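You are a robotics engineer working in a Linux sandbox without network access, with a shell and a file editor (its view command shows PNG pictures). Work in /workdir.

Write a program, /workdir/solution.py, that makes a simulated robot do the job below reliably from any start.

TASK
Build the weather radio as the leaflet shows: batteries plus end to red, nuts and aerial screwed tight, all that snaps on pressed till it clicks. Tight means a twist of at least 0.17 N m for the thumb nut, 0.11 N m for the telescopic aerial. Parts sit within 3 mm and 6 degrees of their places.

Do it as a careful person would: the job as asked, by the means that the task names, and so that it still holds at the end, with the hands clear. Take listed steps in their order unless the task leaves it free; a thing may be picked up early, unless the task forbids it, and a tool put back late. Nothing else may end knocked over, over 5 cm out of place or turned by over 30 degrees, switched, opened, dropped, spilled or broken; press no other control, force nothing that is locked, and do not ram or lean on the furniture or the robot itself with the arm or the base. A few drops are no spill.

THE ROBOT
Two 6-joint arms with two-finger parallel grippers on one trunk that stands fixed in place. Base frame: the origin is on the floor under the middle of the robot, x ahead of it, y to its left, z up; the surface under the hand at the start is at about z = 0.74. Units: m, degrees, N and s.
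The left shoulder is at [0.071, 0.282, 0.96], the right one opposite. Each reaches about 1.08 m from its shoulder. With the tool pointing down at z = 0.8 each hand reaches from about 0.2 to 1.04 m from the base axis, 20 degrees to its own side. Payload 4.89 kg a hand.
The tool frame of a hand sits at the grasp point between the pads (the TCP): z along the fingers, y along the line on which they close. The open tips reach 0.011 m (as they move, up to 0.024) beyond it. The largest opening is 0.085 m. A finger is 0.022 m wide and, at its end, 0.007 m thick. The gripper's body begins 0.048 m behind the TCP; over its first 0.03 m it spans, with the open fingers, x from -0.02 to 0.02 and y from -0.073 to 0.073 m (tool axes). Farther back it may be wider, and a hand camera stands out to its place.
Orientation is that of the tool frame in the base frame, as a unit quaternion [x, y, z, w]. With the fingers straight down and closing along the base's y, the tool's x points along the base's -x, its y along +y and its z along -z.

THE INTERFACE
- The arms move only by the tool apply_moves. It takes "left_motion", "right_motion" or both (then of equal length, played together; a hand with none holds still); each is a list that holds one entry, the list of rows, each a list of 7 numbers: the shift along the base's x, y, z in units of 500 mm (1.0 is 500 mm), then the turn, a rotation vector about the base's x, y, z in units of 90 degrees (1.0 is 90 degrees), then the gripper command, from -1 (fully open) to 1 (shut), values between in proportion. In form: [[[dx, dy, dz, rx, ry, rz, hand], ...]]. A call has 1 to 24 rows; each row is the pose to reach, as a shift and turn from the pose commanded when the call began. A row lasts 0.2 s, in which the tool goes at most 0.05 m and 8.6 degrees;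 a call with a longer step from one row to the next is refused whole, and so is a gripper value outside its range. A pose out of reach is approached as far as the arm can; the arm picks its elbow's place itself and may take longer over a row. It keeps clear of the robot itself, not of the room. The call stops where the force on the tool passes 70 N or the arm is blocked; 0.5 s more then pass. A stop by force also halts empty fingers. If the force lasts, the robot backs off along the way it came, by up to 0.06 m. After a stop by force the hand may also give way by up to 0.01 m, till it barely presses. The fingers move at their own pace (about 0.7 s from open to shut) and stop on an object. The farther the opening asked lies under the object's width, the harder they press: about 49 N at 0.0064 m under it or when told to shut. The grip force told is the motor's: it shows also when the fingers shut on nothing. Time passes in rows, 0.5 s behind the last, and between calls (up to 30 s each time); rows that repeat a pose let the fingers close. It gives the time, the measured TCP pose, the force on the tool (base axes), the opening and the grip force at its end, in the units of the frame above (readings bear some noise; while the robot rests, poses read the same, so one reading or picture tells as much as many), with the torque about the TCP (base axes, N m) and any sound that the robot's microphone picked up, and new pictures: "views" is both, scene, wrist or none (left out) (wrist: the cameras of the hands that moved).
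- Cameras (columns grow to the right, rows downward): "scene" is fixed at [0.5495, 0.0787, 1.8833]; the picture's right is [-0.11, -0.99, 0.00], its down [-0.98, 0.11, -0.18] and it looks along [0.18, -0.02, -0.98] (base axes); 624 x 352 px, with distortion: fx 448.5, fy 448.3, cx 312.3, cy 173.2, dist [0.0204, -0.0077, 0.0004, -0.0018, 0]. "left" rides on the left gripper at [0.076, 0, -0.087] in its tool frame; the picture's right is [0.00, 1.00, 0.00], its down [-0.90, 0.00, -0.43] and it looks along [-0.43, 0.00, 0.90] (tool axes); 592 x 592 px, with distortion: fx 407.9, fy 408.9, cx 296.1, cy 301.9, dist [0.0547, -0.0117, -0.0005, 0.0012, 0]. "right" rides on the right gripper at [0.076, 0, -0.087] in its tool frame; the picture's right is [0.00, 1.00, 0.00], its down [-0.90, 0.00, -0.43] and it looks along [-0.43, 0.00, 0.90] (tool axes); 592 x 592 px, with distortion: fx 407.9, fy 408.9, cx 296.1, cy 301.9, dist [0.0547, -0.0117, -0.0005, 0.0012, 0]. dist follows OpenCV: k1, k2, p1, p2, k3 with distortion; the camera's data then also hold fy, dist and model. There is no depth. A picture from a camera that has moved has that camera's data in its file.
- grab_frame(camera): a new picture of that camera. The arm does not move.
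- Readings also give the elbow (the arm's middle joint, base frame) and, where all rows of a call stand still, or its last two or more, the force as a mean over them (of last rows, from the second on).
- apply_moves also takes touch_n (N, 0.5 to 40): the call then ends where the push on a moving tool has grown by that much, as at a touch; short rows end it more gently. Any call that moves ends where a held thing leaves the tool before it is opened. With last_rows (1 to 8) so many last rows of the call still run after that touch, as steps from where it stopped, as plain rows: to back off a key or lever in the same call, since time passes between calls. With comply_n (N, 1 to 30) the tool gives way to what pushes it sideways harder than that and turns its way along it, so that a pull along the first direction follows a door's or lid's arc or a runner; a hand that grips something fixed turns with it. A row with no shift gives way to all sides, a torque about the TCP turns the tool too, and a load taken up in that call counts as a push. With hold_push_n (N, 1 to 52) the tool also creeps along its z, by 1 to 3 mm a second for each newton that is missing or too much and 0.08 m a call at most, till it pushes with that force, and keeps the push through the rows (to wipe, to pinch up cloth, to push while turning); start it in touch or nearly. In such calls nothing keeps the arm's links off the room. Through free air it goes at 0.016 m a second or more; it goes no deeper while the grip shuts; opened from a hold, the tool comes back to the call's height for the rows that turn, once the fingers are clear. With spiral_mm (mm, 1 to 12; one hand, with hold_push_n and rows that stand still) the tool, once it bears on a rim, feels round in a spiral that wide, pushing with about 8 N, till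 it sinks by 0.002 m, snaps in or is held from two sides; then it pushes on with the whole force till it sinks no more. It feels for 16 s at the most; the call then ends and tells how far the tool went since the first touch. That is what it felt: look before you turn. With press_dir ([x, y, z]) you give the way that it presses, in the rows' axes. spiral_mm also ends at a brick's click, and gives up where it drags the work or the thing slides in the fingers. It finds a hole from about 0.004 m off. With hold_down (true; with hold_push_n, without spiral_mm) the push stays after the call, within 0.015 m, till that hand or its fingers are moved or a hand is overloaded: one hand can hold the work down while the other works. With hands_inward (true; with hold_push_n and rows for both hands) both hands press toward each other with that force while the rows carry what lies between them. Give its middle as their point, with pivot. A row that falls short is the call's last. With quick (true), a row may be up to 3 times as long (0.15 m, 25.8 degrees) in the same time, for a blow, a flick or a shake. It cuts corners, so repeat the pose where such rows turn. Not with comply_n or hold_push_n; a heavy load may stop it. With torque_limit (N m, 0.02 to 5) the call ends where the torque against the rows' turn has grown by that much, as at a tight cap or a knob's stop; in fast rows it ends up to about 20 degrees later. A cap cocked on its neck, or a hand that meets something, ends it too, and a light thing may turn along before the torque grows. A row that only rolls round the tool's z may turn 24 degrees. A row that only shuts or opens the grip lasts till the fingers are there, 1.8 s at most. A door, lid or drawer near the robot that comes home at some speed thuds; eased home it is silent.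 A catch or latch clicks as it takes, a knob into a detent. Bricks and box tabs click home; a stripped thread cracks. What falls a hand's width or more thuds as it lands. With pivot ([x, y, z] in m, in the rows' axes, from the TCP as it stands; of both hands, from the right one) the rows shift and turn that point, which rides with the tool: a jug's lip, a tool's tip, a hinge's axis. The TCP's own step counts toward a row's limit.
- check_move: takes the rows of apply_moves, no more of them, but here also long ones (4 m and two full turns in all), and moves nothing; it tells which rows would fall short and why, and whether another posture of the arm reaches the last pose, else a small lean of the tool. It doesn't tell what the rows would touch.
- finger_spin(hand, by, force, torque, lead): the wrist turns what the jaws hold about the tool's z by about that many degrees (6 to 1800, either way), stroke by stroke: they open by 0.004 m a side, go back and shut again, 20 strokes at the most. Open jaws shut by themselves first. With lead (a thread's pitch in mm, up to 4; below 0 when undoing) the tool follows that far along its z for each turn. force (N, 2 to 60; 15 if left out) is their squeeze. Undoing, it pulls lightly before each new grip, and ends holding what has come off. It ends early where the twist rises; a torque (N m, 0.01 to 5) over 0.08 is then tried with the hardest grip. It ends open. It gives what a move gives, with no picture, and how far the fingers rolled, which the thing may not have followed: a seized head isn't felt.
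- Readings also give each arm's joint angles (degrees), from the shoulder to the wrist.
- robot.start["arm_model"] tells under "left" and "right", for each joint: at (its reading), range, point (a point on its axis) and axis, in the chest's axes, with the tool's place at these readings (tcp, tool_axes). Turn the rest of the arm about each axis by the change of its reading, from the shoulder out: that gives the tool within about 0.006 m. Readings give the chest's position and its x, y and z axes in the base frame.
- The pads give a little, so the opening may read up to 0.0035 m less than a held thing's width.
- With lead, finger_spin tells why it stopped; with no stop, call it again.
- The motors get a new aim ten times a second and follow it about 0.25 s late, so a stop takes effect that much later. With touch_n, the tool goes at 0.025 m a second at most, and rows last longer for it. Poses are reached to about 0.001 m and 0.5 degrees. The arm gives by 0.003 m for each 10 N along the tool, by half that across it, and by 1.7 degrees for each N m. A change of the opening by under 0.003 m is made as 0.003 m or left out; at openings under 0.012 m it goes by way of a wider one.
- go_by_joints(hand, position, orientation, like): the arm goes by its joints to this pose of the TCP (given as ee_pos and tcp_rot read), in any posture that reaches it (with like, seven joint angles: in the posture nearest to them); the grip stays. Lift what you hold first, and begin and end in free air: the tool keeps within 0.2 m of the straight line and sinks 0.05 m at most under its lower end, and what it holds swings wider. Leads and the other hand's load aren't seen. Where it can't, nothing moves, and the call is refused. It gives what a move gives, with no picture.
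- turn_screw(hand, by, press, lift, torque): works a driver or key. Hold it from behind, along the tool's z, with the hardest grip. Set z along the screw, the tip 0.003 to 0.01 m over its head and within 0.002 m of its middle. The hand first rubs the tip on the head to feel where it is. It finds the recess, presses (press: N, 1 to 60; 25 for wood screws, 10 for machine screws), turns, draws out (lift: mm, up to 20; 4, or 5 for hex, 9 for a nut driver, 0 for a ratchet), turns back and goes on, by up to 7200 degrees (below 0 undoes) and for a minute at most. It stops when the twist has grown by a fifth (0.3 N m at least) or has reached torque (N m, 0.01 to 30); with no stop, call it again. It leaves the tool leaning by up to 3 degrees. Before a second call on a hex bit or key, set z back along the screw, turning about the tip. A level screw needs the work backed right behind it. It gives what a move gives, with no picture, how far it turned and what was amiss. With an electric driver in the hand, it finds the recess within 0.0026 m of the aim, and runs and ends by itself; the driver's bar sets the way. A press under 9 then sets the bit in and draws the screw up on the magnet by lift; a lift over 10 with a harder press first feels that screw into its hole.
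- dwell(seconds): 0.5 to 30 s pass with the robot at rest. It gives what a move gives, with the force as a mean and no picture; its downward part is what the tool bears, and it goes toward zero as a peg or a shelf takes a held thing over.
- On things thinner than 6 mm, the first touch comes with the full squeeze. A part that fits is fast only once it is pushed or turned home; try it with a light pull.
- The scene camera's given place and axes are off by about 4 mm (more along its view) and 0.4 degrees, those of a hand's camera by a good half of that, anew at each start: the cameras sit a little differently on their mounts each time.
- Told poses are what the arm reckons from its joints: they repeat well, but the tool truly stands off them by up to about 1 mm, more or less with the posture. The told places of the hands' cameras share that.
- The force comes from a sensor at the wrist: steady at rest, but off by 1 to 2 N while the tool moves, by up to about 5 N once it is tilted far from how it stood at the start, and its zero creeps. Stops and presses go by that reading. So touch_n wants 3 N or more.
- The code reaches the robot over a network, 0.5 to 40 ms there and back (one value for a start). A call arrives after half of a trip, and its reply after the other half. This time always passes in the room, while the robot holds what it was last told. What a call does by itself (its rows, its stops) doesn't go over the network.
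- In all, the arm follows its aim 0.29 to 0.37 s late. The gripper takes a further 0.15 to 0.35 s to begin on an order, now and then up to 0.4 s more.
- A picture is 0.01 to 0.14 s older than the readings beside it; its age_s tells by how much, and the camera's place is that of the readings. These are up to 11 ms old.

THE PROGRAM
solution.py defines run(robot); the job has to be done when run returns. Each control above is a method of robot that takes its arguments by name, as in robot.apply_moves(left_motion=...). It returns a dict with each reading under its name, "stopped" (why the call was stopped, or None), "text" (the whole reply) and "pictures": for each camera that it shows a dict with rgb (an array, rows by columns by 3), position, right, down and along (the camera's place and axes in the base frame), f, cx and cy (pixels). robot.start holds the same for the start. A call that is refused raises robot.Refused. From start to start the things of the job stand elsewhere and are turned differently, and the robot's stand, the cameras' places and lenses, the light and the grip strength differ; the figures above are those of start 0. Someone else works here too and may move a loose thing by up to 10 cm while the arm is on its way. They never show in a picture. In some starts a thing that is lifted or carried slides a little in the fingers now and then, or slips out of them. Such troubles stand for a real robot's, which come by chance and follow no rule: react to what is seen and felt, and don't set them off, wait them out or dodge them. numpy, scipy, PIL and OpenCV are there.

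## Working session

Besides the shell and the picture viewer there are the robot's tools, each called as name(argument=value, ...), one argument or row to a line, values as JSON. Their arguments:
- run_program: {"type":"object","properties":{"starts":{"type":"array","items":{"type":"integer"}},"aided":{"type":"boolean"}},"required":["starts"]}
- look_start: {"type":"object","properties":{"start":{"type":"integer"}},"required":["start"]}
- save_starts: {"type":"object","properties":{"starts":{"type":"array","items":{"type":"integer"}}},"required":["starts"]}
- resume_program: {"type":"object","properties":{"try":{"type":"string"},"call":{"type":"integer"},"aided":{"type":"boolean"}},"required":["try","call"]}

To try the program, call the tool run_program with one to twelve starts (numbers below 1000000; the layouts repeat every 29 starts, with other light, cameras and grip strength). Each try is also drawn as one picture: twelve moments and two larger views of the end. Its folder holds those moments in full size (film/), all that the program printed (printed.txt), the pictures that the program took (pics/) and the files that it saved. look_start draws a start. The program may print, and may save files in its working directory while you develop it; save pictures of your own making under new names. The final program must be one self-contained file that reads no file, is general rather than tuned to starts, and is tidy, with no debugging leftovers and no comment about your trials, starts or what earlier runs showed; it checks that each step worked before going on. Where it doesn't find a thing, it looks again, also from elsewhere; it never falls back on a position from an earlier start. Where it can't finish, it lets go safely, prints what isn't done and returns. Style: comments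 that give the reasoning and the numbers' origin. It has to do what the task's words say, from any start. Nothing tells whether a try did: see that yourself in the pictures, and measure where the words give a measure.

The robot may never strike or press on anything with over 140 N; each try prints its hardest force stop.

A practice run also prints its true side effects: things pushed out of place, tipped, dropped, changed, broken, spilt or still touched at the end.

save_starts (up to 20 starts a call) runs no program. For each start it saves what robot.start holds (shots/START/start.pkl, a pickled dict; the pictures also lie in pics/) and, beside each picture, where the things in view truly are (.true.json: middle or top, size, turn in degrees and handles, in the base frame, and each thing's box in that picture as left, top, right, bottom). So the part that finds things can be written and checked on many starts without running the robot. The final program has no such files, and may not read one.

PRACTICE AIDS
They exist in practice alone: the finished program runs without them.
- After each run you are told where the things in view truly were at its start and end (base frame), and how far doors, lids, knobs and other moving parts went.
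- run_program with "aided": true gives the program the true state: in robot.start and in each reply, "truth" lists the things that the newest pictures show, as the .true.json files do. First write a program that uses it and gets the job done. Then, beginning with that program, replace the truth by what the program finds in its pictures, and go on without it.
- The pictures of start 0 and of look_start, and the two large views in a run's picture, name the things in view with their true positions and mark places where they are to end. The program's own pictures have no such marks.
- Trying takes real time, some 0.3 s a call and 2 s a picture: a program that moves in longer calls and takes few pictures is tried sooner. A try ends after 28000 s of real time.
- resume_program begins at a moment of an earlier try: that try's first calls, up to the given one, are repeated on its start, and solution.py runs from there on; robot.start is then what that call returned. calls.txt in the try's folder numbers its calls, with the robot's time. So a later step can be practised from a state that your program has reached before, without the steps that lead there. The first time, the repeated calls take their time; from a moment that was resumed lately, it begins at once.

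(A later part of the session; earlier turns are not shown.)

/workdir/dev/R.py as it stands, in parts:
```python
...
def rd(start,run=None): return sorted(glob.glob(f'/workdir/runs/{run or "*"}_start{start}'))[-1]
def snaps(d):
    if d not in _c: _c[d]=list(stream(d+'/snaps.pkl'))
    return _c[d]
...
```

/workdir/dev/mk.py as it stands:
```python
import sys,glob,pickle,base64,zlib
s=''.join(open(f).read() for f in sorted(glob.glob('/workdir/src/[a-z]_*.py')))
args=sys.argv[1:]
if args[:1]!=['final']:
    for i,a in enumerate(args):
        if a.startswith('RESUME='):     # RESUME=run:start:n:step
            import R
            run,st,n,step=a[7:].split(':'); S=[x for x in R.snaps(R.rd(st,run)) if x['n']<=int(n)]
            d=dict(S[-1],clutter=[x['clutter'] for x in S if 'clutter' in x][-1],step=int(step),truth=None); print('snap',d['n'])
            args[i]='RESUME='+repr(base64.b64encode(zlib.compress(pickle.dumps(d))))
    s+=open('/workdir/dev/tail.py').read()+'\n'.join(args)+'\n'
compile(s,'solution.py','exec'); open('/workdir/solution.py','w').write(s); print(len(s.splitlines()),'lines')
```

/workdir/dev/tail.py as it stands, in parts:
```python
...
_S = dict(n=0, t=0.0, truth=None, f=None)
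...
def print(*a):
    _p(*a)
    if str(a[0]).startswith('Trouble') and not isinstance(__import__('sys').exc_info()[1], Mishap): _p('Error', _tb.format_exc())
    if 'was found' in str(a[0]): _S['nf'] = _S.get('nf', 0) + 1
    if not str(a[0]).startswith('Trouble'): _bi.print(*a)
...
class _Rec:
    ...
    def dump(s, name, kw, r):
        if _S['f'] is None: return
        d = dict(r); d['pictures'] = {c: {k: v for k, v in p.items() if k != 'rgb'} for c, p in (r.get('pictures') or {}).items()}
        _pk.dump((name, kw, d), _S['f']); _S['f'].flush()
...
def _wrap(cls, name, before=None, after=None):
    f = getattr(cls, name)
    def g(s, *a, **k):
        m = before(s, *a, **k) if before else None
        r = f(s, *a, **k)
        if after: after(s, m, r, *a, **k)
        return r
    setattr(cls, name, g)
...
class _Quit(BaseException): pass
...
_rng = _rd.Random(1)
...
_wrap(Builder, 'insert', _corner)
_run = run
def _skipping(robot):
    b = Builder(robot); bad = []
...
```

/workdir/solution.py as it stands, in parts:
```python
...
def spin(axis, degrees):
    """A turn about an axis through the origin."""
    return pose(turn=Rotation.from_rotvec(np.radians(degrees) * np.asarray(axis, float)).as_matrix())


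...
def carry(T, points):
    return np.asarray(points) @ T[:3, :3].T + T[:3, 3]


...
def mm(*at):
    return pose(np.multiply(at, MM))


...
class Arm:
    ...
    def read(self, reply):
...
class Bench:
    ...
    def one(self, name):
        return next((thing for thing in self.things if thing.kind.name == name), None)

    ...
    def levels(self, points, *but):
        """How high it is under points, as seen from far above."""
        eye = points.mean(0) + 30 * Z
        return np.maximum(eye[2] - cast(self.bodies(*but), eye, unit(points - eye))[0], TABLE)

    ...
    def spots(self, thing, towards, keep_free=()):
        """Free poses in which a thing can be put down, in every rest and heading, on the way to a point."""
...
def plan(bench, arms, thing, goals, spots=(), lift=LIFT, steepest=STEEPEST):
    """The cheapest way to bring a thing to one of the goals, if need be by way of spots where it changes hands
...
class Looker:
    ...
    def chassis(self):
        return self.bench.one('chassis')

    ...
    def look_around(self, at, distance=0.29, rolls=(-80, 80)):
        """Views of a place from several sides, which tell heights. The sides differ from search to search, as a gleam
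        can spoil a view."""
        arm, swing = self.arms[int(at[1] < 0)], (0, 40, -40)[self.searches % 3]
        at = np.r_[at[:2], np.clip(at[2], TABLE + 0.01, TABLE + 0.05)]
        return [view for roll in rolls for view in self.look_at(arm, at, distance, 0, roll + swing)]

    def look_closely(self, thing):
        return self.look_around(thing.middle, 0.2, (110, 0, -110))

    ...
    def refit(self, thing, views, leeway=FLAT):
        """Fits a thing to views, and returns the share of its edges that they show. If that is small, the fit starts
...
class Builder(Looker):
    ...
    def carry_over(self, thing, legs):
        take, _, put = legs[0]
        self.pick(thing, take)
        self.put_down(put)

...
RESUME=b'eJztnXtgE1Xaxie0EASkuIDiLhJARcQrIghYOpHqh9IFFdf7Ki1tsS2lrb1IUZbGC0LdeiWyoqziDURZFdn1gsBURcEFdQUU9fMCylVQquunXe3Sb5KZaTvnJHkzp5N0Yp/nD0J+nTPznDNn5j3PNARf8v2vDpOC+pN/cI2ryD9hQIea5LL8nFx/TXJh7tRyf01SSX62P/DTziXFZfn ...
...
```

View /workdir/dev/m.png

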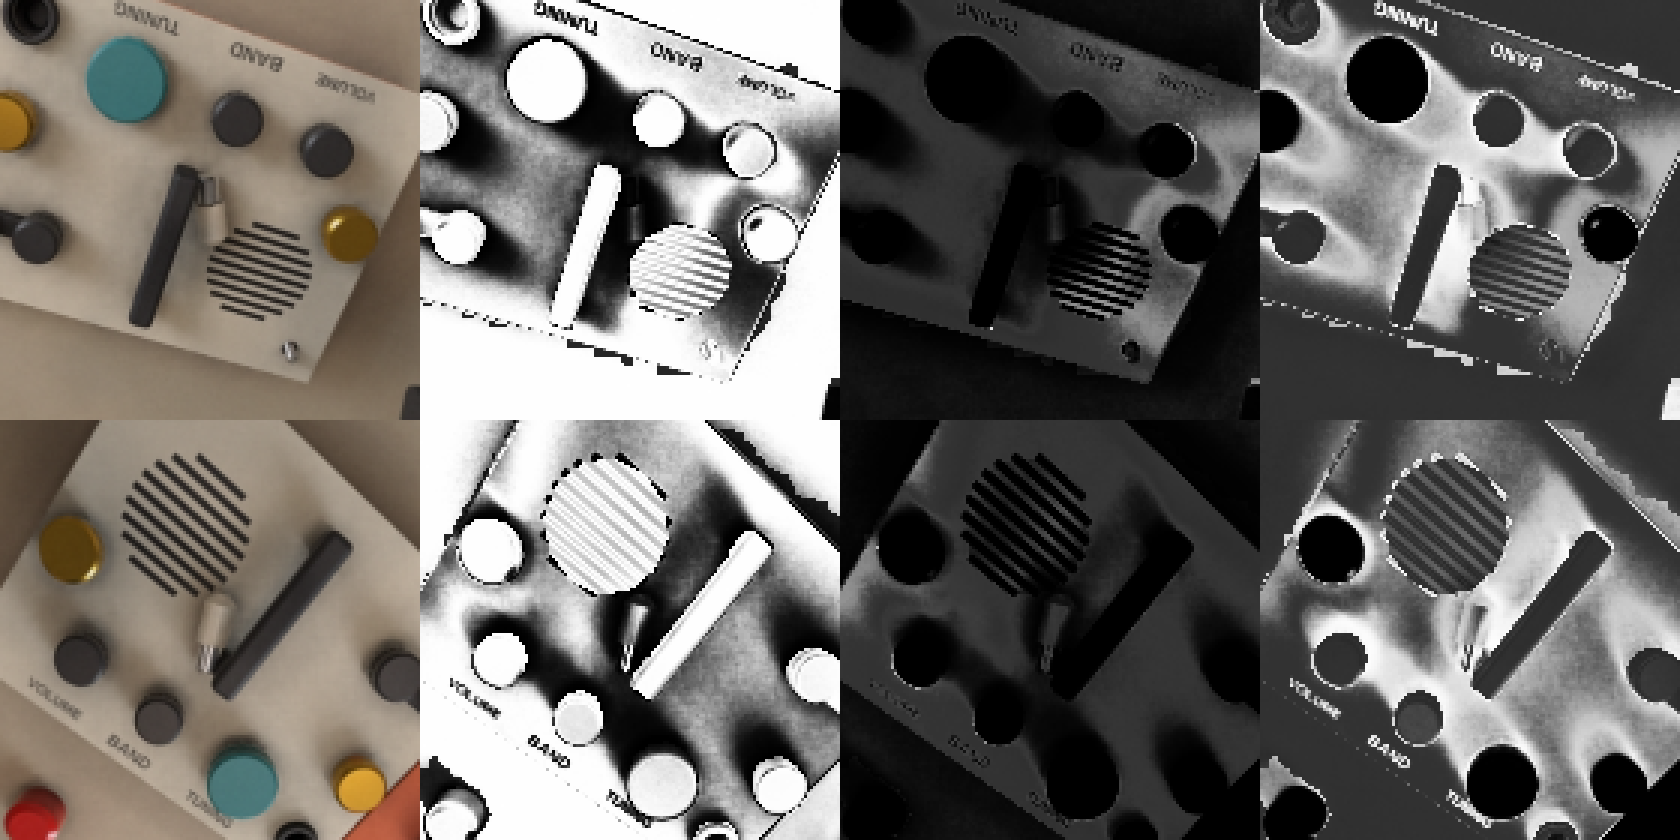

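```bash
cd /workdir/dev; python - <<'E'
p='/workdir/dev/tail.py'; s=open(p).read()
s=s.replace("_run = run\n",'''def _collect(s, st):
    # lays the bulb on the radio at random, and takes the views that a search would
    if 'COLLECT' not in globals(): return
    t = s.bench.one('bulb'); b = s.bench
    for k in range(COLLECT):
        legs = None
        while not legs or len(legs) > 1 + (k == 0):
            T = s.chassis.T @ mm(_rng.uniform(-125, 60 + 60 * (k == 2)), _rng.uniform(-68, 68), 46) @ spin(Z, _rng.uniform(0, 360)) @ t.kind.rests[0]
            if np.ptp(b.levels(carry(T, t.shape.wire), t)) < .002: legs = plan(b, s.arms, t, [T], b.spots(t, T[:3, 3]) if k == 0 else ())
        for i in range(len(legs)): s.carry_over(t, legs[i:])
        s.searches += 1; at = t.middle + (_rng.uniform(-.05, .05), _rng.uniform(-.05, .05), 0)
        n0 = _S['n']; s.look_around(at); n1 = _S['n']; v = s.look_closely(t); share = s.refit(t, v)
        with open('cases.pkl', 'ab') as f: _pk.dump((n0, n1, _S['n'], at, t.T, share), f)
    raise _Quit('collected')
_wrap(Builder, 'place', _collect)
_run = run
''')
open(p,'w').write(s)
E
cat > RS.sh <<'E'
# RS.sh run start step [options]: build for a resume at the first picture of a step
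n=$(grep "STEP $3 " ../runs/$1_start$2/dev.txt | head -1 | sed 's/\].*//; s/\[//')
m=$(python -c "
from R import *
print(min(s['n'] for s in snaps(rd($2,'$1')) if s['n']>$n))")
r=$1; s=$2; k=$3; shift 3; python mk.py RESUME=$r:$s:$m:$k "$@"
E
for s in 250 252 257 261 267; do bash RS.sh 041 $s 15 COLLECT=6; cp ../solution.py col_$s.py; done; cp col_250.py ../solution.py
```

```text
snap 473
2326 lines
snap 471
2326 lines
snap 534
2326 lines
snap 480
2326 lines
snap 590
2326 lines
```

resume_program(
  try="041_start250",
  call=473,
)

```text
start 250: the program ran to its end; ended at 1682 s after 247 calls; force stops 0; side effects: none; picture: runs/048_start250/film.png
truly, at the start (base frame, m): radio chassis middle [0.802, -0.004, 0.769], turned -89.0 degrees; loudspeaker middle [0.694, -0.427, 0.756], turned -56.0 degrees; dynamo middle [0.738, -0.296, 0.766], turned 167.0 degrees; tuner board middle [0.701, 0.283, 0.76], turned -66.0 degrees; radio panel middle [0.901, 0.311, 0.754], turned -76.0 degrees; ferrite rod middle [0.597, -0.374, 0.748], turned 86.0 degrees; radio battery middle [0.751, -0.401, 0.753], turned -63.0 degrees; radio battery middle [1.078, -0.282, 0.753], turned 80.0 degrees; radio battery middle [0.708, -0.229, 0.753], turned -93.0 degrees; battery lid middle [0.972, -0.298, 0.752], turned -10.0 degrees; thumb nut middle [0.662, 0.035, 0.748], turned -44.0 degrees; thumb nut middle [0.681, -0.14, 0.748], turned -157.0 degrees; telescopic aerial middle [0.648, -0.328, 0.815], turned -90.0 degrees; small knob middle [0.939, -0.034, 0.749], turned 89.0 degrees; small knob middle [0.967, 0.102, 0.749], turned 166.0 degrees; tuning knob middle [0.753, -0.195, 0.749], turned -98.0 degrees
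truly, at the end (base frame, m): radio chassis middle [0.802, -0.003, 0.769], turned -90.0 degrees; radio panel middle [0.802, 0.036, 0.796], turned -89.0 degrees; battery lid middle [0.802, -0.105, 0.789], turned -90.0 degrees; thumb nut middle [0.79, 0.119, 0.794], turned -56.0 degrees; thumb nut middle [0.789, -0.048, 0.794], turned -164.0 degrees; telescopic aerial middle [0.648, -0.328, 0.815], turned -90.0 degrees; small knob middle [0.755, 0.048, 0.796], turned 1.0 degrees; small knob middle [0.755, 0.091, 0.796], turned -163.0 degrees; tuning knob middle [0.756, -0.002, 0.796], turned 17.0 degrees; winding crank middle [0.839, -0.035, 0.802], turned -89.0 degrees; alert lamp middle [0.806, -0.012, 0.793], turned 144.0 degrees; lamp dome middle [0.605, 0.091, 0.753], turned -107.0 degrees; battery rest middle [0.838, -0.271, 0.744], turned -81.0 degrees; parts rest middle [0.648, -0.27, 0.75], turned -90.0 degrees; radio leaflet middle [1.127, 0.025, 0.873], turned -93.0 degrees
on.py", line 2148, in g
    m = before(s, *a, **k) if before else None
        ~~~~~~^^^^^^^^^^^^
  File "solution.py", line 2285, in _collect
    raise _Quit('collected')
<run_path>._Quit: collected
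```

```bash
cd /workdir; grep "Trouble\|Error\|refit bulb 3" runs/048_*/dev.txt | cut -c1-120 | head -20; cp dev/col_252.py solution.py
```

```text
[29]   refit bulb 3 share 0.63 [-1.2 2.2 0.0][0.0 -0.0 -3.1] 
[58]   refit bulb 3 share 0.77 [-0.6 0.6 0.0][-0.0 -0.0 -0.4] 
[74] Trouble: the bulb touches down too early.
[111]   refit bulb 3 share 0.78 [0.2 -0.3 -0.0][-0.0 0.0 0.2] 
[140]   refit bulb 3 share 0.74 [0.9 0.6 0.0][-0.0 0.0 1.0] 
[166]   refit bulb 3 share 0.75 [-0.1 -0.0 -0.0][-0.0 0.0 -0.0] 
[192]   refit bulb 3 share 0.73 [0.7 0.8 0.0][-0.0 -0.0 -0.8] 
[218]   refit bulb 3 share 0.78 [0.4 -0.4 0.0][-0.0 -0.0 0.5] 
[247]   refit bulb 3 share 0.77 [-0.1 -0.3 -0.0][0.0 -0.0 2.2] 
```

```bash
cd /workdir; ls; wc -l src/*.py; ls dev | head -100
```

```text
dev
pics
runs
shots
solution.py
src
start0
    75 src/a_head.py
   132 src/b_shape.py
   251 src/c_view.py
    65 src/d_parts.py
   188 src/e_arm.py
   183 src/f_kinds.py
   138 src/g_find.py
   152 src/h_bench.py
   197 src/i_plan.py
   284 src/j_eyes.py
   434 src/k_job.py
  2099 total
C.py
G0.pkl
L.sh
M0.pkl
M1.pkl
N.sh
R.py
RS.sh
S.sh
a1.py
a2.py
a3.py
a4.py
a5.py
a6.py
a7.py
a8.py
a9.py
b1.py
b2.py
b3.py
b4.py
b5.py
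b6.py
b7.py
b8.py
ba.py
ba2.py
base.py
ch.pkl
col_250.py
col_252.py
col_257.py
col_261.py
col_267.py
crop.py
data.py
e.py
e1.py
e10.py
e2.py
e3.py
e4.py
e5.py
e6.py
e7.py
e8.py
e9.py
ed.py
edit1.py
edit2.py
edit3.py
final_v1.py
geo.py
lib.py
m.png
m1.png
mk.py
mont.py
mos.py
ortho.py
p1.py
p2.py
p3.py
p4.py
p5.py
p6.py
q1.py
q2.py
q3.py
q4.py
q5.py
q6.py
q7.py
q8.py
q9.py
rows.pkl
s1.py
s2.py
s3.py
s4.py
s5.py
s6.py
s7.py
s8.py
shapes0.py
side.py
sol_keep.py
src_bak1
src_bak2
src_bak3
src_bak4
src_bak5
src_bak6
src_bak7
src_bak8
stats.py
t1.py
t2.py
t3.py
```

```bash
cd /workdir; cat src/g_find.py
```

```text
# ---------------------------------------------------------------------------------------------
# Finding things
# ---------------------------------------------------------------------------------------------

class Grid:
    """Square cells on a level plane; a row holds one y."""

    def __init__(self, low, high, cell):
        self.origin, self.cell = np.array(low[:2], float), cell
        self.size = tuple(int(n) + 1 for n in (np.array(high[:2]) - self.origin) / cell)

    def points(self, z):
        rows, columns = np.indices(self.size[::-1])
        return np.dstack([self.origin[0] + self.cell * columns, self.origin[1] + self.cell * rows, 0 * rows + z])

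    def index(self, points):
        at = np.clip(np.round((points[..., :2] - self.origin) / self.cell).astype(int), 0, np.subtract(self.size, 1))
        return at[..., 1], at[..., 0]


def stencils(shape, rest, cell):
    """A resting shape seen from straight above: (colour, height, mask) for each colour that shows low down,
    and the mask of a band around it."""
    gap = 0.003 + 0.08 * shape.radius                     # large things have wide shadows
    half = int((shape.radius + gap + 0.008) / cell)
    grid = Grid([-half * cell] * 2, [(half + 0.5) * cell] * 2, cell)
    eye = 30 * Z
    depth, solid = shape.cast(carry(inverse(rest), eye), unit(grid.points(0).reshape(-1, 3) - eye) @ rest[:3, :3])
    tint = np.where(depth < np.inf, shape.tint[solid], -1).reshape(grid.size)
    height = carry(rest, shape.centre)[solid, 2].reshape(grid.size)
    masks = [(t, np.median(height[tint == t]), tint == t) for t in np.unique(tint) if t > TINT['top']]
    outside = cv2.distanceTransform(np.uint8(tint < 0), cv2.DIST_L2, 3) * cell
    return ([m for m in masks if m[2].sum() > 0.035 * (tint >= 0).sum() and m[1] < 0.06],
            (outside > gap) & (outside < gap + 0.007))


def guesses(views, explained, kind, rest, low, high, level, allowed):
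    """Allowed poses between two corners where a resting thing would account for the colours that are not yet
    explained, with nothing strange around it: (merit, pose) each."""
    grid = Grid(low, high, max(0.002, kind.shape.radius / 30))
    masks, band = stencils(kind.shape, rest, grid.cell)
    layers = []
    for tint, z, mask in masks:
        seen = sum(view.flattened(1, grid, level + z) for view in views)
        like = sum(view.flattened(view.likeness(tint) * (1 - 0.8 * known), grid, level + z)
                   for view, known in zip(views, explained))
        layers.append(((like + 0.03) / (seen + 0.2), np.float32(mask) / mask.sum(), 1 / len(masks)))
    # The thing's own flanks hide part of the band, so each cell of it counts as the best view shows it.
    z = level + min(0.02, carry(rest, kind.shape.middle)[2])
    clear = np.max([view.flattened(known, grid, z) for view, known in zip(views, explained)], 0)
    clear[sum(view.flattened(1, grid, z) for view in views) < 0.5] = 0.6
    layers.append((clear, np.float32(band) / band.sum(), 0.5))
    found, points, middle = [], grid.points(level), (len(band) - 1) / 2
    headings = kind.headings(rest, np.clip(0.5 / kind.shape.radius, 5, 15))
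    for half in np.array_split(headings, 1 + (headings[-1] > 180)):         # ends can look much alike
        merits = np.ones((len(half), *clear.shape), np.float32)
        for merit, heading in zip(merits, half):
            M = cv2.getRotationMatrix2D((middle, middle), -float(heading), 1)
            for like, mask, power in layers:
                merit *= np.maximum(cv2.filter2D(like, -1, cv2.warpAffine(mask, M, mask.shape)), 1e-4) ** power
        best = merits.max(0) * allowed(points)
        for _ in range(7):
            row, column = map(int, np.unravel_index(best.argmax(), best.shape))
            heading = half[merits[:, row, column].argmax()]
            found.append((best[row, column] ** (2 / 3), pose(points[row, column]) @ spin(Z, heading) @ rest))
            cv2.circle(best, (column, row), int(max(0.015, 0.4 * kind.shape.radius) / grid.cell), 0, -1)
    return found


FLAT = np.array([0.01, 0.01, 1e-4, 1e-4, 1e-4, 0.2])          # leeway of a thing that rests on something level
ASKEW = np.array([0.008, 0.008, 0.006, 0.2, 0.2, 0.2])        # and of one that may lie on an edge or a rib


def best_fit(fits):
    """Of some (pose, share of the edges found), the best."""
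    return max(fits, key=lambda found: np.nan_to_num(found[1]))


def settle(views, bench, kind, T):
    """Fits a thing that isn't on the bench yet as it rests on what is under it, or askew if that is uneven.
    More freedom always fits a little better, and must make up for that."""
    shape, reaches = kind.shape, (int(7 + 90 * kind.shape.radius), 8, 5, 3)
    T = raised(T, bench.support(shape, T) - carry(T, shape.corners)[..., 2].min())
    near = neighbours(bench.bodies(), shape, T)
    fits = [fit(views, shape, T, FLAT, near, reaches, 200)]
    if bench.uneven(Thing(kind, fits[0][0])):
        T, share = fit(views, shape, raised(T, 0.003), ASKEW, near, reaches, 200)
        fits.append((T, 0.92 * share))
    return best_fit(fits)


def fit_tipped(views, bench, thing):
    """Fits a thing that may lean on a rim or a rib, beginning tipped to every side, and again from the best fit."""
    near, tip = neighbours(bench.bodies(thing), thing.shape, thing.T), min(0.3, 0.01 / thing.shape.radius)
    T, share = fit(views, thing.shape, thing.T, ASKEW, near, most=200)
    for _ in range(2):
        starts = [twisted(T, np.r_[0, 0, 0, carry(spin(Z, heading), tip * X)], carry(T, thing.shape.middle))
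                  for heading in range(0, 360, 60)]
        T, share = best_fit([(T, share)] + [fit(views, thing.shape, start, ASKEW, near, most=200) for start in starts])
    return T, share


def find(views, bench, kind, low, high, rests, levels, fallen=False):
    """The likeliest thing of a kind besides those known, and its merit (0 to 1). What has fallen may lie anywhere."""
    allowed = bench.allowed(*bench.things * fallen)
    explained = [view.explained(bench.bodies()) for view in views]
    found = [guess for rest in rests for level in levels
             for guess in guesses(views, explained, kind, rest, low, high, level, allowed)
             if abs(bench.support(kind.shape, guess[1]) - level) < 0.018]
    best = (0.0, None)
    for merit, T in sorted(found, key=lambda guess: -guess[0])[:14 * len(rests)]:
        if merit > best[0]:
            T, share = settle(views, bench, kind, T)
            if merit * share > best[0] and not bench.taken(carry(T, kind.shape.middle)):
                best = (merit * share, Thing(kind, T))
    return best


def neighbours(bodies, shape, T, within=0.04):
    """The bodies close enough to a shape to hide part of it or to show behind it."""
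    middle = carry(T, shape.middle)[None]
    return [(other, at) for other, at in bodies
            if other.distance(carry(inverse(at), middle))[0] < shape.radius + within]


def top_bounds(views):
    """The corners of the part of the work top that holds the kit: its front and left edge as seen, and behind and
    to the right as far as the views go. The floor can look like the top, so of each view only those patches count
    that reach well into the middle."""
    grid = Grid((0.4, -0.7), (1.2, 0.75), 0.004)
    x, y, _ = np.moveaxis(grid.points(TABLE), 2, 0)
    plains = [ndimage.binary_erosion(view.flattened(view.plain, grid, TABLE) > 0.9) for view in views]
    top = np.any([ndimage.binary_propagation(plain & (x > 0.7) & (y < 0.3), mask=plain) for plain in plains], 0)
    front = np.percentile(top.argmax(1)[top.sum(1) > 20], 15) - 2
    left = len(top) + 1 - np.percentile(top[::-1].argmax(0)[top.sum(0) > 20], 15)
    return grid.origin + (front * grid.cell, 0), np.array([1.2, grid.origin[1] + left * grid.cell])
```

```bash
cd /workdir; cat src/a_head.py src/b_shape.py src/c_view.py
```

```text
"""Builds the weather radio of the leaflet with two arms and their hand cameras.

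Every part is modelled as a few coloured boxes and cylinders. A survey finds the parts by their colours, and the
models' edges are fitted to the pictures to get their poses. Then, in the leaflet's order, each part is looked at
again, gripped (and regripped if no one grip brings it into its seat), felt into place, and pressed till it clicks
or screwed till it is tight. A check that fails raises a Mishap: the hands are freed, what has slipped or been moved
is sought anew, and the step is tried again.
"""
import collections
import functools
import itertools
import re

import cv2
import numpy as np
from scipy import ndimage
from scipy.sparse import csgraph
from scipy.spatial.transform import Rotation

MM = 0.001
TABLE = 0.74                                  # height of the work top, from the robot's description
X, Y, Z = np.eye(3)


# ---------------------------------------------------------------------------------------------
# Poses: 4 x 4 matrices, metres
# ---------------------------------------------------------------------------------------------

def pose(at=(0, 0, 0), turn=None):
    T = np.eye(4)
    T[:3, 3] = at
    if turn is not None:
        T[:3, :3] = turn
    return T


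def spin(axis, degrees):
    """A turn about an axis through the origin."""
    return pose(turn=Rotation.from_rotvec(np.radians(degrees) * np.asarray(axis, float)).as_matrix())


def inverse(T):
    return pose(-T[:3, :3].T @ T[:3, 3], T[:3, :3].T)


def carry(T, points):
    return np.asarray(points) @ T[:3, :3].T + T[:3, 3]


def unit(v):
    return v / np.maximum(np.linalg.norm(v, axis=-1, keepdims=True), 1e-12)


def twisted(T, twist, about):
    """T shifted by twist[:3] and turned by the rotation vector twist[3:] about a point."""
    return pose(about + twist[:3], Rotation.from_rotvec(twist[3:]).as_matrix()) @ pose(-about) @ T


def turn_between(A, B):
    """The rotation vector, in base axes and degrees, that takes pose A to pose B."""
    return Rotation.from_matrix(B[:3, :3] @ A[:3, :3].T).as_rotvec(degrees=True)


def raised(T, height):
    return pose(height * Z) @ T


def backed(T, distance):
    """A tool pose drawn back along its fingers."""
    return T @ pose(-distance * Z)


def mm(*at):
    return pose(np.multiply(at, MM))


# ---------------------------------------------------------------------------------------------
# Shapes: unions of boxes and upright cylinders, given in mm
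# ---------------------------------------------------------------------------------------------

# A tone is the log of brightness, of red over green and of yellow over blue, each relative to the work
# top beside it; that takes out the light and the camera's cast. Listed: the usual tone and its spread.
TONE = np.float32([[1 / 3, 1 / 3, 1 / 3], [1, -1, 0], [0.5, 0.5, -1]])
COLOURS = {
    'top': (-0.03, 0.01, 0.01, 0.25, 0.06, 0.08), 'hole': (-0.7, 0, 0, 0.5, 0.3, 0.3),
    'black': (-1.05, -0.04, -0.12, 0.35, 0.12, 0.2), 'grey': (0.04, -0.05, -0.14, 0.15, 0.04, 0.06),
    'steel': (-0.12, -0.04, -0.11, 0.5, 0.07, 0.1), 'white': (0.25, -0.03, -0.1, 0.2, 0.05, 0.08),
    'cream': (0.18, -0.03, -0.06, 0.12, 0.04, 0.05), 'wood': (-0.12, 0.2, 0.42, 0.25, 0.07, 0.12),
    'orange': (-0.55, 0.68, 0.75, 0.45, 0.17, 0.27), 'red': (-0.9, 1.2, 0.7, 0.45, 0.28, 0.25),
    'yellow': (-0.35, 0.18, 1.05, 0.35, 0.12, 0.35), 'brass': (-0.5, 0.18, 0.95, 0.55, 0.12, 0.35),
    'copper': (-0.75, 0.55, 0.98, 0.5, 0.17, 0.35), 'green': (-0.9, -0.48, -0.05, 0.35, 0.22, 0.12),
    'teal': (-0.42, -0.62, -0.47, 0.35, 0.17, 0.14), 'blue': (-0.55, -0.34, -0.6, 0.35, 0.15, 0.2),
    'purple': (-0.45, 0.15, -0.48, 0.5, 0.15, 0.22), 'glass': (0.25, -0.04, -0.08, 0.14, 0.04, 0.06),
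    'chrome': (-0.3, -0.03, -0.08, 0.7, 0.08, 0.12),
}
TINT = {name: i for i, name in enumerate(COLOURS)}
TONES, SPREADS = np.hsplit(np.float32(list(COLOURS.values())), 2)
PALETTE = np.exp(TONES @ np.linalg.inv(TONE).T)[:, None].repeat(2, 1)
PALETTE[TINT['chrome']] *= [[0.65], [1.9]]    # a mirror may be dark or bright; other colours have one shade


def box(x, y, z0, z1, length, width, colour):
    return x, y, (z0 + z1) / 2, length / 2, width / 2, (z1 - z0) / 2, -1, TINT[colour]


def disc(x, y, z0, z1, radius, colour, bore=0):
    return x, y, (z0 + z1) / 2, radius, radius, (z1 - z0) / 2, bore, TINT[colour]


class Shape:
    def __init__(self, *solids, spacing=1.5):
        self.solids = table = np.array(solids, float)
        self.centre, self.half = table[:, :3] * MM, table[:, 3:6] * MM
        self.round, self.bore = table[:, 6] >= 0, np.maximum(table[:, 6], 0) * MM
        self.tint = table[:, 7].astype(int)
        self.low, self.high = (self.centre - self.half).min(0), (self.centre + self.half).max(0)
        self.middle, self.radius = (self.low + self.high) / 2, np.linalg.norm(self.high - self.low) / 2
        ring = np.array([(np.cos(a), np.sin(a), end) for a in np.arange(12) * np.pi / 6 for end in (-1, 1)])
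        self.corners = self.centre[:, None] + self.half[:, None] * np.where(
            self.round[:, None, None], ring, np.sign(ring + 1e-9))
        self.spacing = spacing * MM
        self._sample_edges()

    def joined(self, other, shift):
        """This shape and another one, shifted against it, as one."""
        return Shape(*self.solids, *(other.solids + np.r_[shift / MM, np.zeros(5)]), spacing=self.spacing / MM)

    def _steps(self, half):
        n = int(2 * half / self.spacing)
        return (np.arange(n) + 0.5) / max(n, 1) * 2 - 1

    def _sample_edges(self):
        """Edge samples as rows (solid, offset in half sizes, direction), and those on cylinder flanks."""
        rims, flanks = [], []
        for i, half in enumerate(self.half):
            if self.round[i]:
                for size in {1.0, self.bore[i] / half[0]} - {0.0}:
                    a = np.pi * self._steps(np.pi * half[0] * size)
                    rims += [(i, size * c, size * s, end, -s, c, 0)
                             for c, s in zip(np.cos(a), np.sin(a)) for end in (-1, 1)]
                flanks += [(i, side, t) for side in (-1, 1) for t in self._steps(half[2])]
            else:
                for k, a, b in itertools.product(range(3), (-1, 1), (-1, 1)):
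                    rims += [(i, *np.roll((t, a, b), k), *np.eye(3)[k]) for t in self._steps(half[k])]
        self.rims, self.flanks = np.array(rims).reshape(-1, 7), np.array(flanks).reshape(-1, 3)

    def edges(self, eye):
        """Points, directions and solids of all that can show as an edge from the eye (own frame)."""
        i, j = self.rims[:, 0].astype(int), self.flanks[:, 0].astype(int)
        towards = (eye - self.centre[j]) * (1, 1, 0)
        near = np.minimum(self.half[j, :1] / np.maximum(np.linalg.norm(towards, axis=1, keepdims=True), 1e-9), 1)
        towards = unit(towards)
        grazing = near * towards + np.sqrt(1 - near ** 2) * np.cross(Z, towards) * self.flanks[:, 1:2]
        grazing[:, 2] = self.flanks[:, 2]
        solid = np.r_[i, j]
        return (self.centre[solid] + self.half[solid] * np.r_[self.rims[:, 1:4], grazing],
                np.r_[self.rims[:, 4:], np.tile(Z, (len(j), 1))], solid)

    def cast(self, eye, rays):
        """For unit rays from the eye (own frame): distance to the first solid (inf if none), and which."""
        depth, first = np.full(len(rays), np.inf), np.zeros(len(rays), int)
        to_middle = self.middle - eye
        close = np.flatnonzero(to_middle @ to_middle - (rays @ to_middle) ** 2 < self.radius ** 2)
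        if not len(close):
            return depth, first
        d = rays[close].astype(np.float32)
        d[d == 0] = 1e-9
        o, half = (eye - self.centre).astype(np.float32), self.half.astype(np.float32)
        enter, leave = np.float32(0), np.float32(np.inf)
        for k in range(3):
            mid, span = -o[:, k] / d[:, k:k + 1], half[:, k] / np.abs(d[:, k:k + 1])
            enter, leave = np.maximum(enter, mid - span), np.minimum(leave, mid + span)
        c = self.round
        flat = (d[:, :2] ** 2).sum(1, keepdims=True)
        mid = -(d[:, :2] @ o[c, :2].T) / flat
        miss = (d[:, :1] * o[c, 1] - d[:, 1:2] * o[c, 0]) ** 2 / flat
        outer, inner = (np.sqrt(np.maximum(r ** 2 - miss, 0) / flat) for r in (half[c, 0], self.bore[c]))
        t = np.maximum(enter[:, c], mid - outer)
        enter[:, c] = np.where(np.abs(t - mid) < inner, mid + inner, t)
        leave[:, c] = np.minimum(leave[:, c], mid + outer)
        enter[enter >= leave] = np.inf
        depth[close], first[close] = enter.min(1), enter.argmin(1)
        return depth, first

    def block(self):
        """Points that fill the box around the shape, at most 2 cm apart."""
        sides = [np.linspace(low, high, int((high - low) / 0.02) + 2) for low, high in zip(self.low, self.high)]
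        return np.array(list(itertools.product(*sides)))

    def wire(self):
        """Up to 300 points along its edges."""
        rims = self.rims[::len(self.rims) // 300 + 1]
        return self.centre[rims[:, 0].astype(int)] + self.half[rims[:, 0].astype(int)] * rims[:, 1:4]

    def distance(self, points):
        """Distance of points (own frame) from the shape; negative inside."""
        q = np.abs(points[:, None] - self.centre)
        across = np.hypot(q[:, self.round, 0], q[:, self.round, 1])
        q -= self.half
        ring = self.bore[self.round] > 0
        q[:, self.round, 0] = np.maximum(across - self.half[self.round, 0],
                                         np.where(ring, self.bore[self.round] - across, -1))
        q[:, self.round, 1] = -1
        return (np.linalg.norm(np.maximum(q, 0), axis=2) + np.minimum(q.max(2), 0)).min(1)


# ---------------------------------------------------------------------------------------------
# Pictures, and fitting shapes to their edges
# ---------------------------------------------------------------------------------------------

# Edges are sought in brightness and two colour differences. Brightness counts less, as shadows change it.
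CONTRAST = np.array([[0.2, 0.2, 0.2], [1.0, -1.0, 0.0], [0.4, 0.4, -0.8]])
GRAIN = 0.012                                 # a picture's grain makes steps up to this


def tones(rgb):
    return cv2.transform(cv2.log(rgb + 8), TONE)          # the 8 keeps the grain of dark pixels in bounds


class View:
    """An undistorted picture of a hand camera, with the camera's pose and its own fingers masked."""

    def __init__(self, picture, arm, bench):
        self.arm, self.bench = arm, bench
        self.K = np.array([[picture['f'], 0, picture['cx']], [0, picture['fy'], picture['cy']], [0, 0, 1]])
        rows, columns = picture['rgb'].shape[:2]
        u, v = cv2.initUndistortRectifyMap(self.K, np.asarray(picture['dist'], float), None, self.K,
                                           (columns, rows), cv2.CV_32F)
        rgb = cv2.remap(np.float32(picture['rgb']), u, v, cv2.INTER_LINEAR, borderMode=cv2.BORDER_REPLICATE)
        self.rgb = cv2.GaussianBlur(rgb, (0, 0), 0.7)
        axes = Rotation.from_matrix(np.c_[picture['right'], picture['down'], picture['along']])
        self.told = pose(picture['position'], axes.as_matrix())
        self.T = self.told @ arm.mount_error
        self.hidden = (u < 0) | (v < 0) | (u > columns - 1) | (v > rows - 1)
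        fingers = np.uint8(self.painted([(finger_shape(arm.opening), arm.T)]) != TINT['top'])
        self.hidden |= cv2.dilate(fingers, np.ones((7, 7), np.uint8)) > 0

    def painted(self, bodies):
        """A rough picture of the bodies on the top, as colour numbers; higher solids cover lower ones."""
        picture = np.full(self.rgb.shape[:2], TINT['top'], np.uint8)
        solids = [solid for shape, T in bodies for solid in zip(carry(T, shape.corners), shape.tint)]
        for corners, tint in sorted(solids, key=lambda solid: solid[0][:, 2].max()):
            outline = np.int32(np.round(np.clip(self.project(corners), -9999, 9999)))
            cv2.fillConvexPoly(picture, cv2.convexHull(outline), int(tint))
        return picture

    def patches(self):
        """The smooth patches as (mask of every second pixel, colour), the widest first. Shadows are soft and
        change the tone by some 0.005 a pixel, while the faintest rim of a thing makes 0.03."""
        soft = tones(cv2.GaussianBlur(self.rgb, (0, 0), 1))
        slope = sum((cv2.Sobel(soft, cv2.CV_32F, *way) ** 2).sum(2) for way in ((0, 1), (1, 0))) ** 0.5 / 8
        smooth = cv2.morphologyEx(np.uint8((slope < 0.015) & ~self.hidden), cv2.MORPH_OPEN, np.ones((5, 5), np.uint8))
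        _, labels, stats, _ = cv2.connectedComponentsWithStats(smooth, connectivity=4)
        area = stats[1:, cv2.CC_STAT_AREA]
        masks = [labels[::2, ::2] == 1 + i for i in np.argsort(-area)[:max(1, (area > 0.025 * labels.size).sum())]]
        return [(mask, np.median(self.rgb[::2, ::2][mask], 0)) for mask in masks if mask.any()]

    def ground(self):
        """The x and y at which every second pixel meets the level of the top."""
        rows, columns = 2 * np.indices(self.hidden[::2, ::2].shape)
        return self.on_level(np.dstack([columns, rows]), TABLE).T[:2].reshape(2, *rows.shape)

    def plain(self):
        """Every second pixel that looks like the bare top: wide smooth patches of its hue, lit or shaded.
        The grey side of the leaflet's stand is bluer by 0.1 or more. Lamps of two colours can make that much too,
        so the widest patch may differ more if it lies amid the kit, and the others may be like that one."""
        plain, usual = np.zeros_like(self.hidden[::2, ::2]), [self.arm.top_colour]
        for rank, (mask, colour) in enumerate(self.patches):
            leading = rank == 0 and 0.6 < np.median(self.ground[0][mask]) < 1.0
            offs = np.log((colour + 8) / np.add(usual, 8)) @ TONE.T / (2.5 if leading else 1)
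            if any(-0.6 < bright < (0.08 if rank else 0.25) and abs(red) < 0.08 and -0.08 < yellow < 0.14
                   for bright, red, yellow in offs):
                plain |= mask
                usual += [colour] * int(leading)
        return plain

    @property
    def on_top(self):
        """Every second pixel that looks at the top rather than past its edges."""
        return (self.ground[0] > self.bench.low[0] + 0.005) & (self.ground[1] < self.bench.high[1] - 0.005)

    @property
    def bare(self):
        return self.plain & self.on_top

    def tone(self):
        """The tone of every second pixel; the bare top close by tells the light best."""
        tone = tones(self.rgb)[::2, ::2] - tones(self.arm.top_colour[None, None])
        bare = np.float32(self.bare[..., None])
        light = cv2.blur(cv2.blur(np.dstack([tone * bare, bare]), (35, 35)), (35, 35))
        return tone - light[..., :3] / (light[..., 3:] + 0.01)

    def likeness(self, tint):
        """How well every second pixel goes with a colour (or a picture of them), from 0 to 1."""
        off = (self.tone - TONES[tint]) / SPREADS[tint]
        return 1 / (1 + (np.einsum('ijk,ijk->ij', off, off) / 4) ** 2)

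    def explained(self, bodies):
        """How far the bodies and the bare top account for every second pixel, from 0 to 1."""
        tint = self.painted(bodies)[::2, ::2]
        bare = cv2.dilate(np.uint8(self.bare), np.ones((5, 5), np.uint8)) > 0
        known = tint != TINT['top']
        return np.where(known | self.on_top, self.likeness(tint) * np.where(bare | known, 1, np.float32(0.15)), 0.8)

    def flattened(self, image, grid, z):
        """An image of every second pixel as it falls on a grid at a height; 0 where the view is hidden."""
        plane = self.K @ self.T[:3, :3].T @ np.c_[grid.cell * X, grid.cell * Y, np.r_[grid.origin, z] - self.eye]
        return cv2.warpPerspective(np.float32(image * ~self.hidden[::2, ::2]), plane * [[1], [1], [2]], grid.size,
                                   flags=cv2.INTER_LINEAR | cv2.WARP_INVERSE_MAP)

    @property
    def eye(self):
        return self.T[:3, 3]

    def project(self, points):
        p = (np.asarray(points) - self.eye) @ self.T[:3, :3] @ self.K.T
        return p[..., :2] / np.maximum(p[..., 2:], 1e-3)

    def rays(self, pixels):
        return unit(np.c_[pixels, np.ones(len(pixels))] @ np.linalg.inv(self.K).T @ self.T[:3, :3].T)

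    def on_level(self, pixels, z):
        rays = self.rays(np.reshape(pixels, (-1, 2)))
        return self.eye + rays * (z - self.eye[2]) / np.minimum(rays[:, 2:], -1e-3)

    def shows(self, pixels):
        rows, columns = self.hidden.shape
        u, v = np.moveaxis(np.round(np.clip(pixels, -1, 9999)).astype(int), -1, 0)
        inside = (u > 3) & (v > 3) & (u < columns - 4) & (v < rows - 4)
        return inside & ~self.hidden[v * inside, u * inside]

    def sample(self, pixels):
        grid = np.float32(pixels).reshape(len(pixels), -1, 2)
        rgb = cv2.remap(self.rgb, grid, None, cv2.INTER_LINEAR, borderMode=cv2.BORDER_REPLICATE)
        return rgb.reshape(*pixels.shape[:-1], 3) / self.arm.top_colour


def cast(bodies, eye, rays):
    """What rays meet first among bodies, (shape, pose) each: distance, body (-1: none) and colour."""
    depth, body = np.full(len(rays), np.inf), np.full(len(rays), -1)
    tint = np.full(len(rays), TINT['top'])
    for i, (shape, T) in enumerate(bodies):
        d, solid = shape.cast(carry(inverse(T), eye), rays @ T[:3, :3])
        nearer = d < depth
        depth[nearer], body[nearer], tint[nearer] = d[nearer], i, shape.tint[solid[nearer]]
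    return depth, body, tint


class Outline:
    """The edges of a shape that a view should show: those with another colour on either side."""

    def __init__(self, view, shape, T, others=(), most=500):
        self.view = view
        points, along, solid = shape.edges(carry(inverse(T), view.eye))
        bodies = [(shape, T), *others]
        index = np.flatnonzero(view.shows(view.project(carry(T, points))))
        index = index[::len(index) // (8 * most) + 1]
        offset = carry(T, points[index]) - view.eye
        index = index[cast(bodies, view.eye, unit(offset))[0] > np.linalg.norm(offset, axis=1) - 0.4 * MM]
        pixel = view.project(carry(T, points[index]))
        normal = unit(view.project(carry(T, points[index] + 1e-4 * along[index])) - pixel)[:, ::-1] * (1, -1)
        ahead, behind = (cast(bodies, view.eye, view.rays(pixel + side * normal))[2] for side in (1.2, -1.2))
        own = shape.tint[solid[index]]
        keep = np.flatnonzero((ahead != behind) & ((ahead == own) | (behind == own)))
        keep = keep[np.linspace(0, len(keep) - 1, min(len(keep), most)).astype(int)]
        self.index, self.points, self.normal = index[keep], points[index[keep]], normal[keep]
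        self.steps = (PALETTE[ahead[keep]] - PALETTE[behind[keep]]) @ CONTRAST.T

    def match(self, T, reach):
        """Seeks each edge up to reach pixels aside: offsets in pixels and weights (0: not found)."""
        if not len(self.points):
            return np.zeros(0), np.zeros(0)
        s = np.arange(-reach - 2.0, reach + 3)
        line = self.view.project(carry(T, self.points))[:, None] + s[:, None] * self.normal[:, None]
        colour = self.view.sample(line) @ CONTRAST.T
        change = colour[:, 2:] - colour[:, :-2]
        n, rises = np.arange(len(line)), unit(self.steps) @ change.transpose(0, 2, 1)
        shade = rises.max(2).argmax(1)
        rise, step = rises[n, shade], self.steps[n, shade]
        # A change of another hue than expected is some other edge, and a nearer edge is the likelier one.
        likeness = np.maximum(rise, 0) / (np.linalg.norm(change, axis=2) + 1e-6)
        peak = (rise[:, 1:-1] >= rise[:, :-2]) & (rise[:, 1:-1] >= rise[:, 2:])
        merit = (rise * likeness ** 2)[:, 1:-1] * peak * (1 - 0.5 * (s[2:-2] / reach) ** 2)
        k = merit.argmax(1)
        a, b, c = rise[n, k], rise[n, k + 1], rise[n, k + 2]
        offset = s[k + 2] + np.clip(0.5 * (a - c) / np.minimum(a - 2 * b + c, -1e-6), -0.5, 0.5)
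        # A blurred edge makes about a third of its step within the 2 pixels compared.
        strength = merit[n, k] / (0.25 * np.linalg.norm(step, axis=1))
        weight = np.clip(strength, 0, 1) * np.clip(merit[n, k] / 0.05, 0, 1)
        found = (strength > 0.25) & (merit[n, k] > GRAIN)
        return offset, weight * found * self.view.shows(line[:, [0, -1]]).all(1)

    def slopes(self, T, about):
        """How far each edge moves along its normal, in pixels, per twist of the shape about a point."""
        view, points = self.view, carry(T, self.points)
        depth = (points - view.eye) @ view.T[:3, 2]
        n = self.normal * np.diag(view.K)[:2]
        across = -(self.normal * (view.project(points) - view.K[:2, 2])).sum(1)
        g = np.c_[n, across] / depth[:, None] @ view.T[:3, :3].T
        return np.c_[g, np.cross(points - about, g)]


def robust(offset, weight, reach):
    """Cauchy weights whose scale shrinks with the search."""
    return weight / (1 + (offset / max(0.7, reach / 3)) ** 2)


def fit(views, shape, T, leeway, others=(), reaches=(12, 8, 5, 3, 3), most=500, axes=np.eye(3)):
    """Moves a shape till its edges lie on those of the views. leeway: how far it is expected to be off,
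    as a shift (m) and a turn (rad) along the axes. Returns the pose and the share of edges found, which is
    NaN if there are hardly any in view."""
    axes = np.kron(np.eye(2), axes)
    stiffness = axes / np.square(leeway) @ axes.T
    moved, share = np.zeros(6), 0.0
    for reach in reaches:
        outlines = [Outline(view, shape, T, others, most) for view in views]
        if sum(len(o.points) for o in outlines) < 12:
            return T, np.nan
        for _ in range(2):
            about = carry(T, shape.middle)
            offset, weight = map(np.concatenate, zip(*(o.match(T, reach) for o in outlines)))
            J = np.vstack([o.slopes(T, about) for o in outlines])
            w = robust(offset, weight, reach) / 10          # neighbouring samples err alike, some ten in a row
            twist = np.linalg.solve(J.T @ (J * w[:, None]) + stiffness, J.T @ (w * offset) - stiffness @ moved)
            T, moved = twisted(T, twist, about), moved + twist
            share = np.mean((weight > 0) * np.exp(-0.5 * ((offset - J @ twist) / 1.5) ** 2))
    return T, share


def calibrate(views, arms, shape, T):
    """Finds how the hand cameras truly sit, from views of one shape that stands on the top. Returns its pose.
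    The mounts are told to within some 3 mm and 0.3 degrees, which keeps the solution in bounds."""
    stiffness = 1 / np.square([0.02, 0.02, 1e-5, 1e-5, 1e-5, 0.1] + ([0.003] * 3 + [0.005] * 3) * len(arms))
    moved = np.zeros(len(stiffness))
    for reach in (10, 7, 5, 3, 3):
        normal, pull = np.diag(stiffness), -stiffness * moved
        for view in views:
            outline = Outline(view, shape, T, most=800)
            offset, weight = outline.match(T, reach)
            J, first = np.zeros((len(offset), len(moved))), 6 + 6 * arms.index(view.arm)
            J[:, :6] = outline.slopes(T, T[:3, 3])
            J[:, first:first + 6] = -outline.slopes(T, view.eye) @ np.kron(np.eye(2), view.T[:3, :3])
            w = robust(offset, weight, reach) / 10
            normal, pull = normal + J.T @ (J * w[:, None]), pull + J.T @ (w * offset)
        step = np.linalg.solve(normal, pull)
        moved += step
        T = twisted(T, step[:6], T[:3, 3])
        for arm, twist in zip(arms, step[6:].reshape(-1, 6)):
            arm.mount_error = arm.mount_error @ twisted(np.eye(4), twist, np.zeros(3))
        for view in views:
            view.T = view.told @ view.arm.mount_error
    return T
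```

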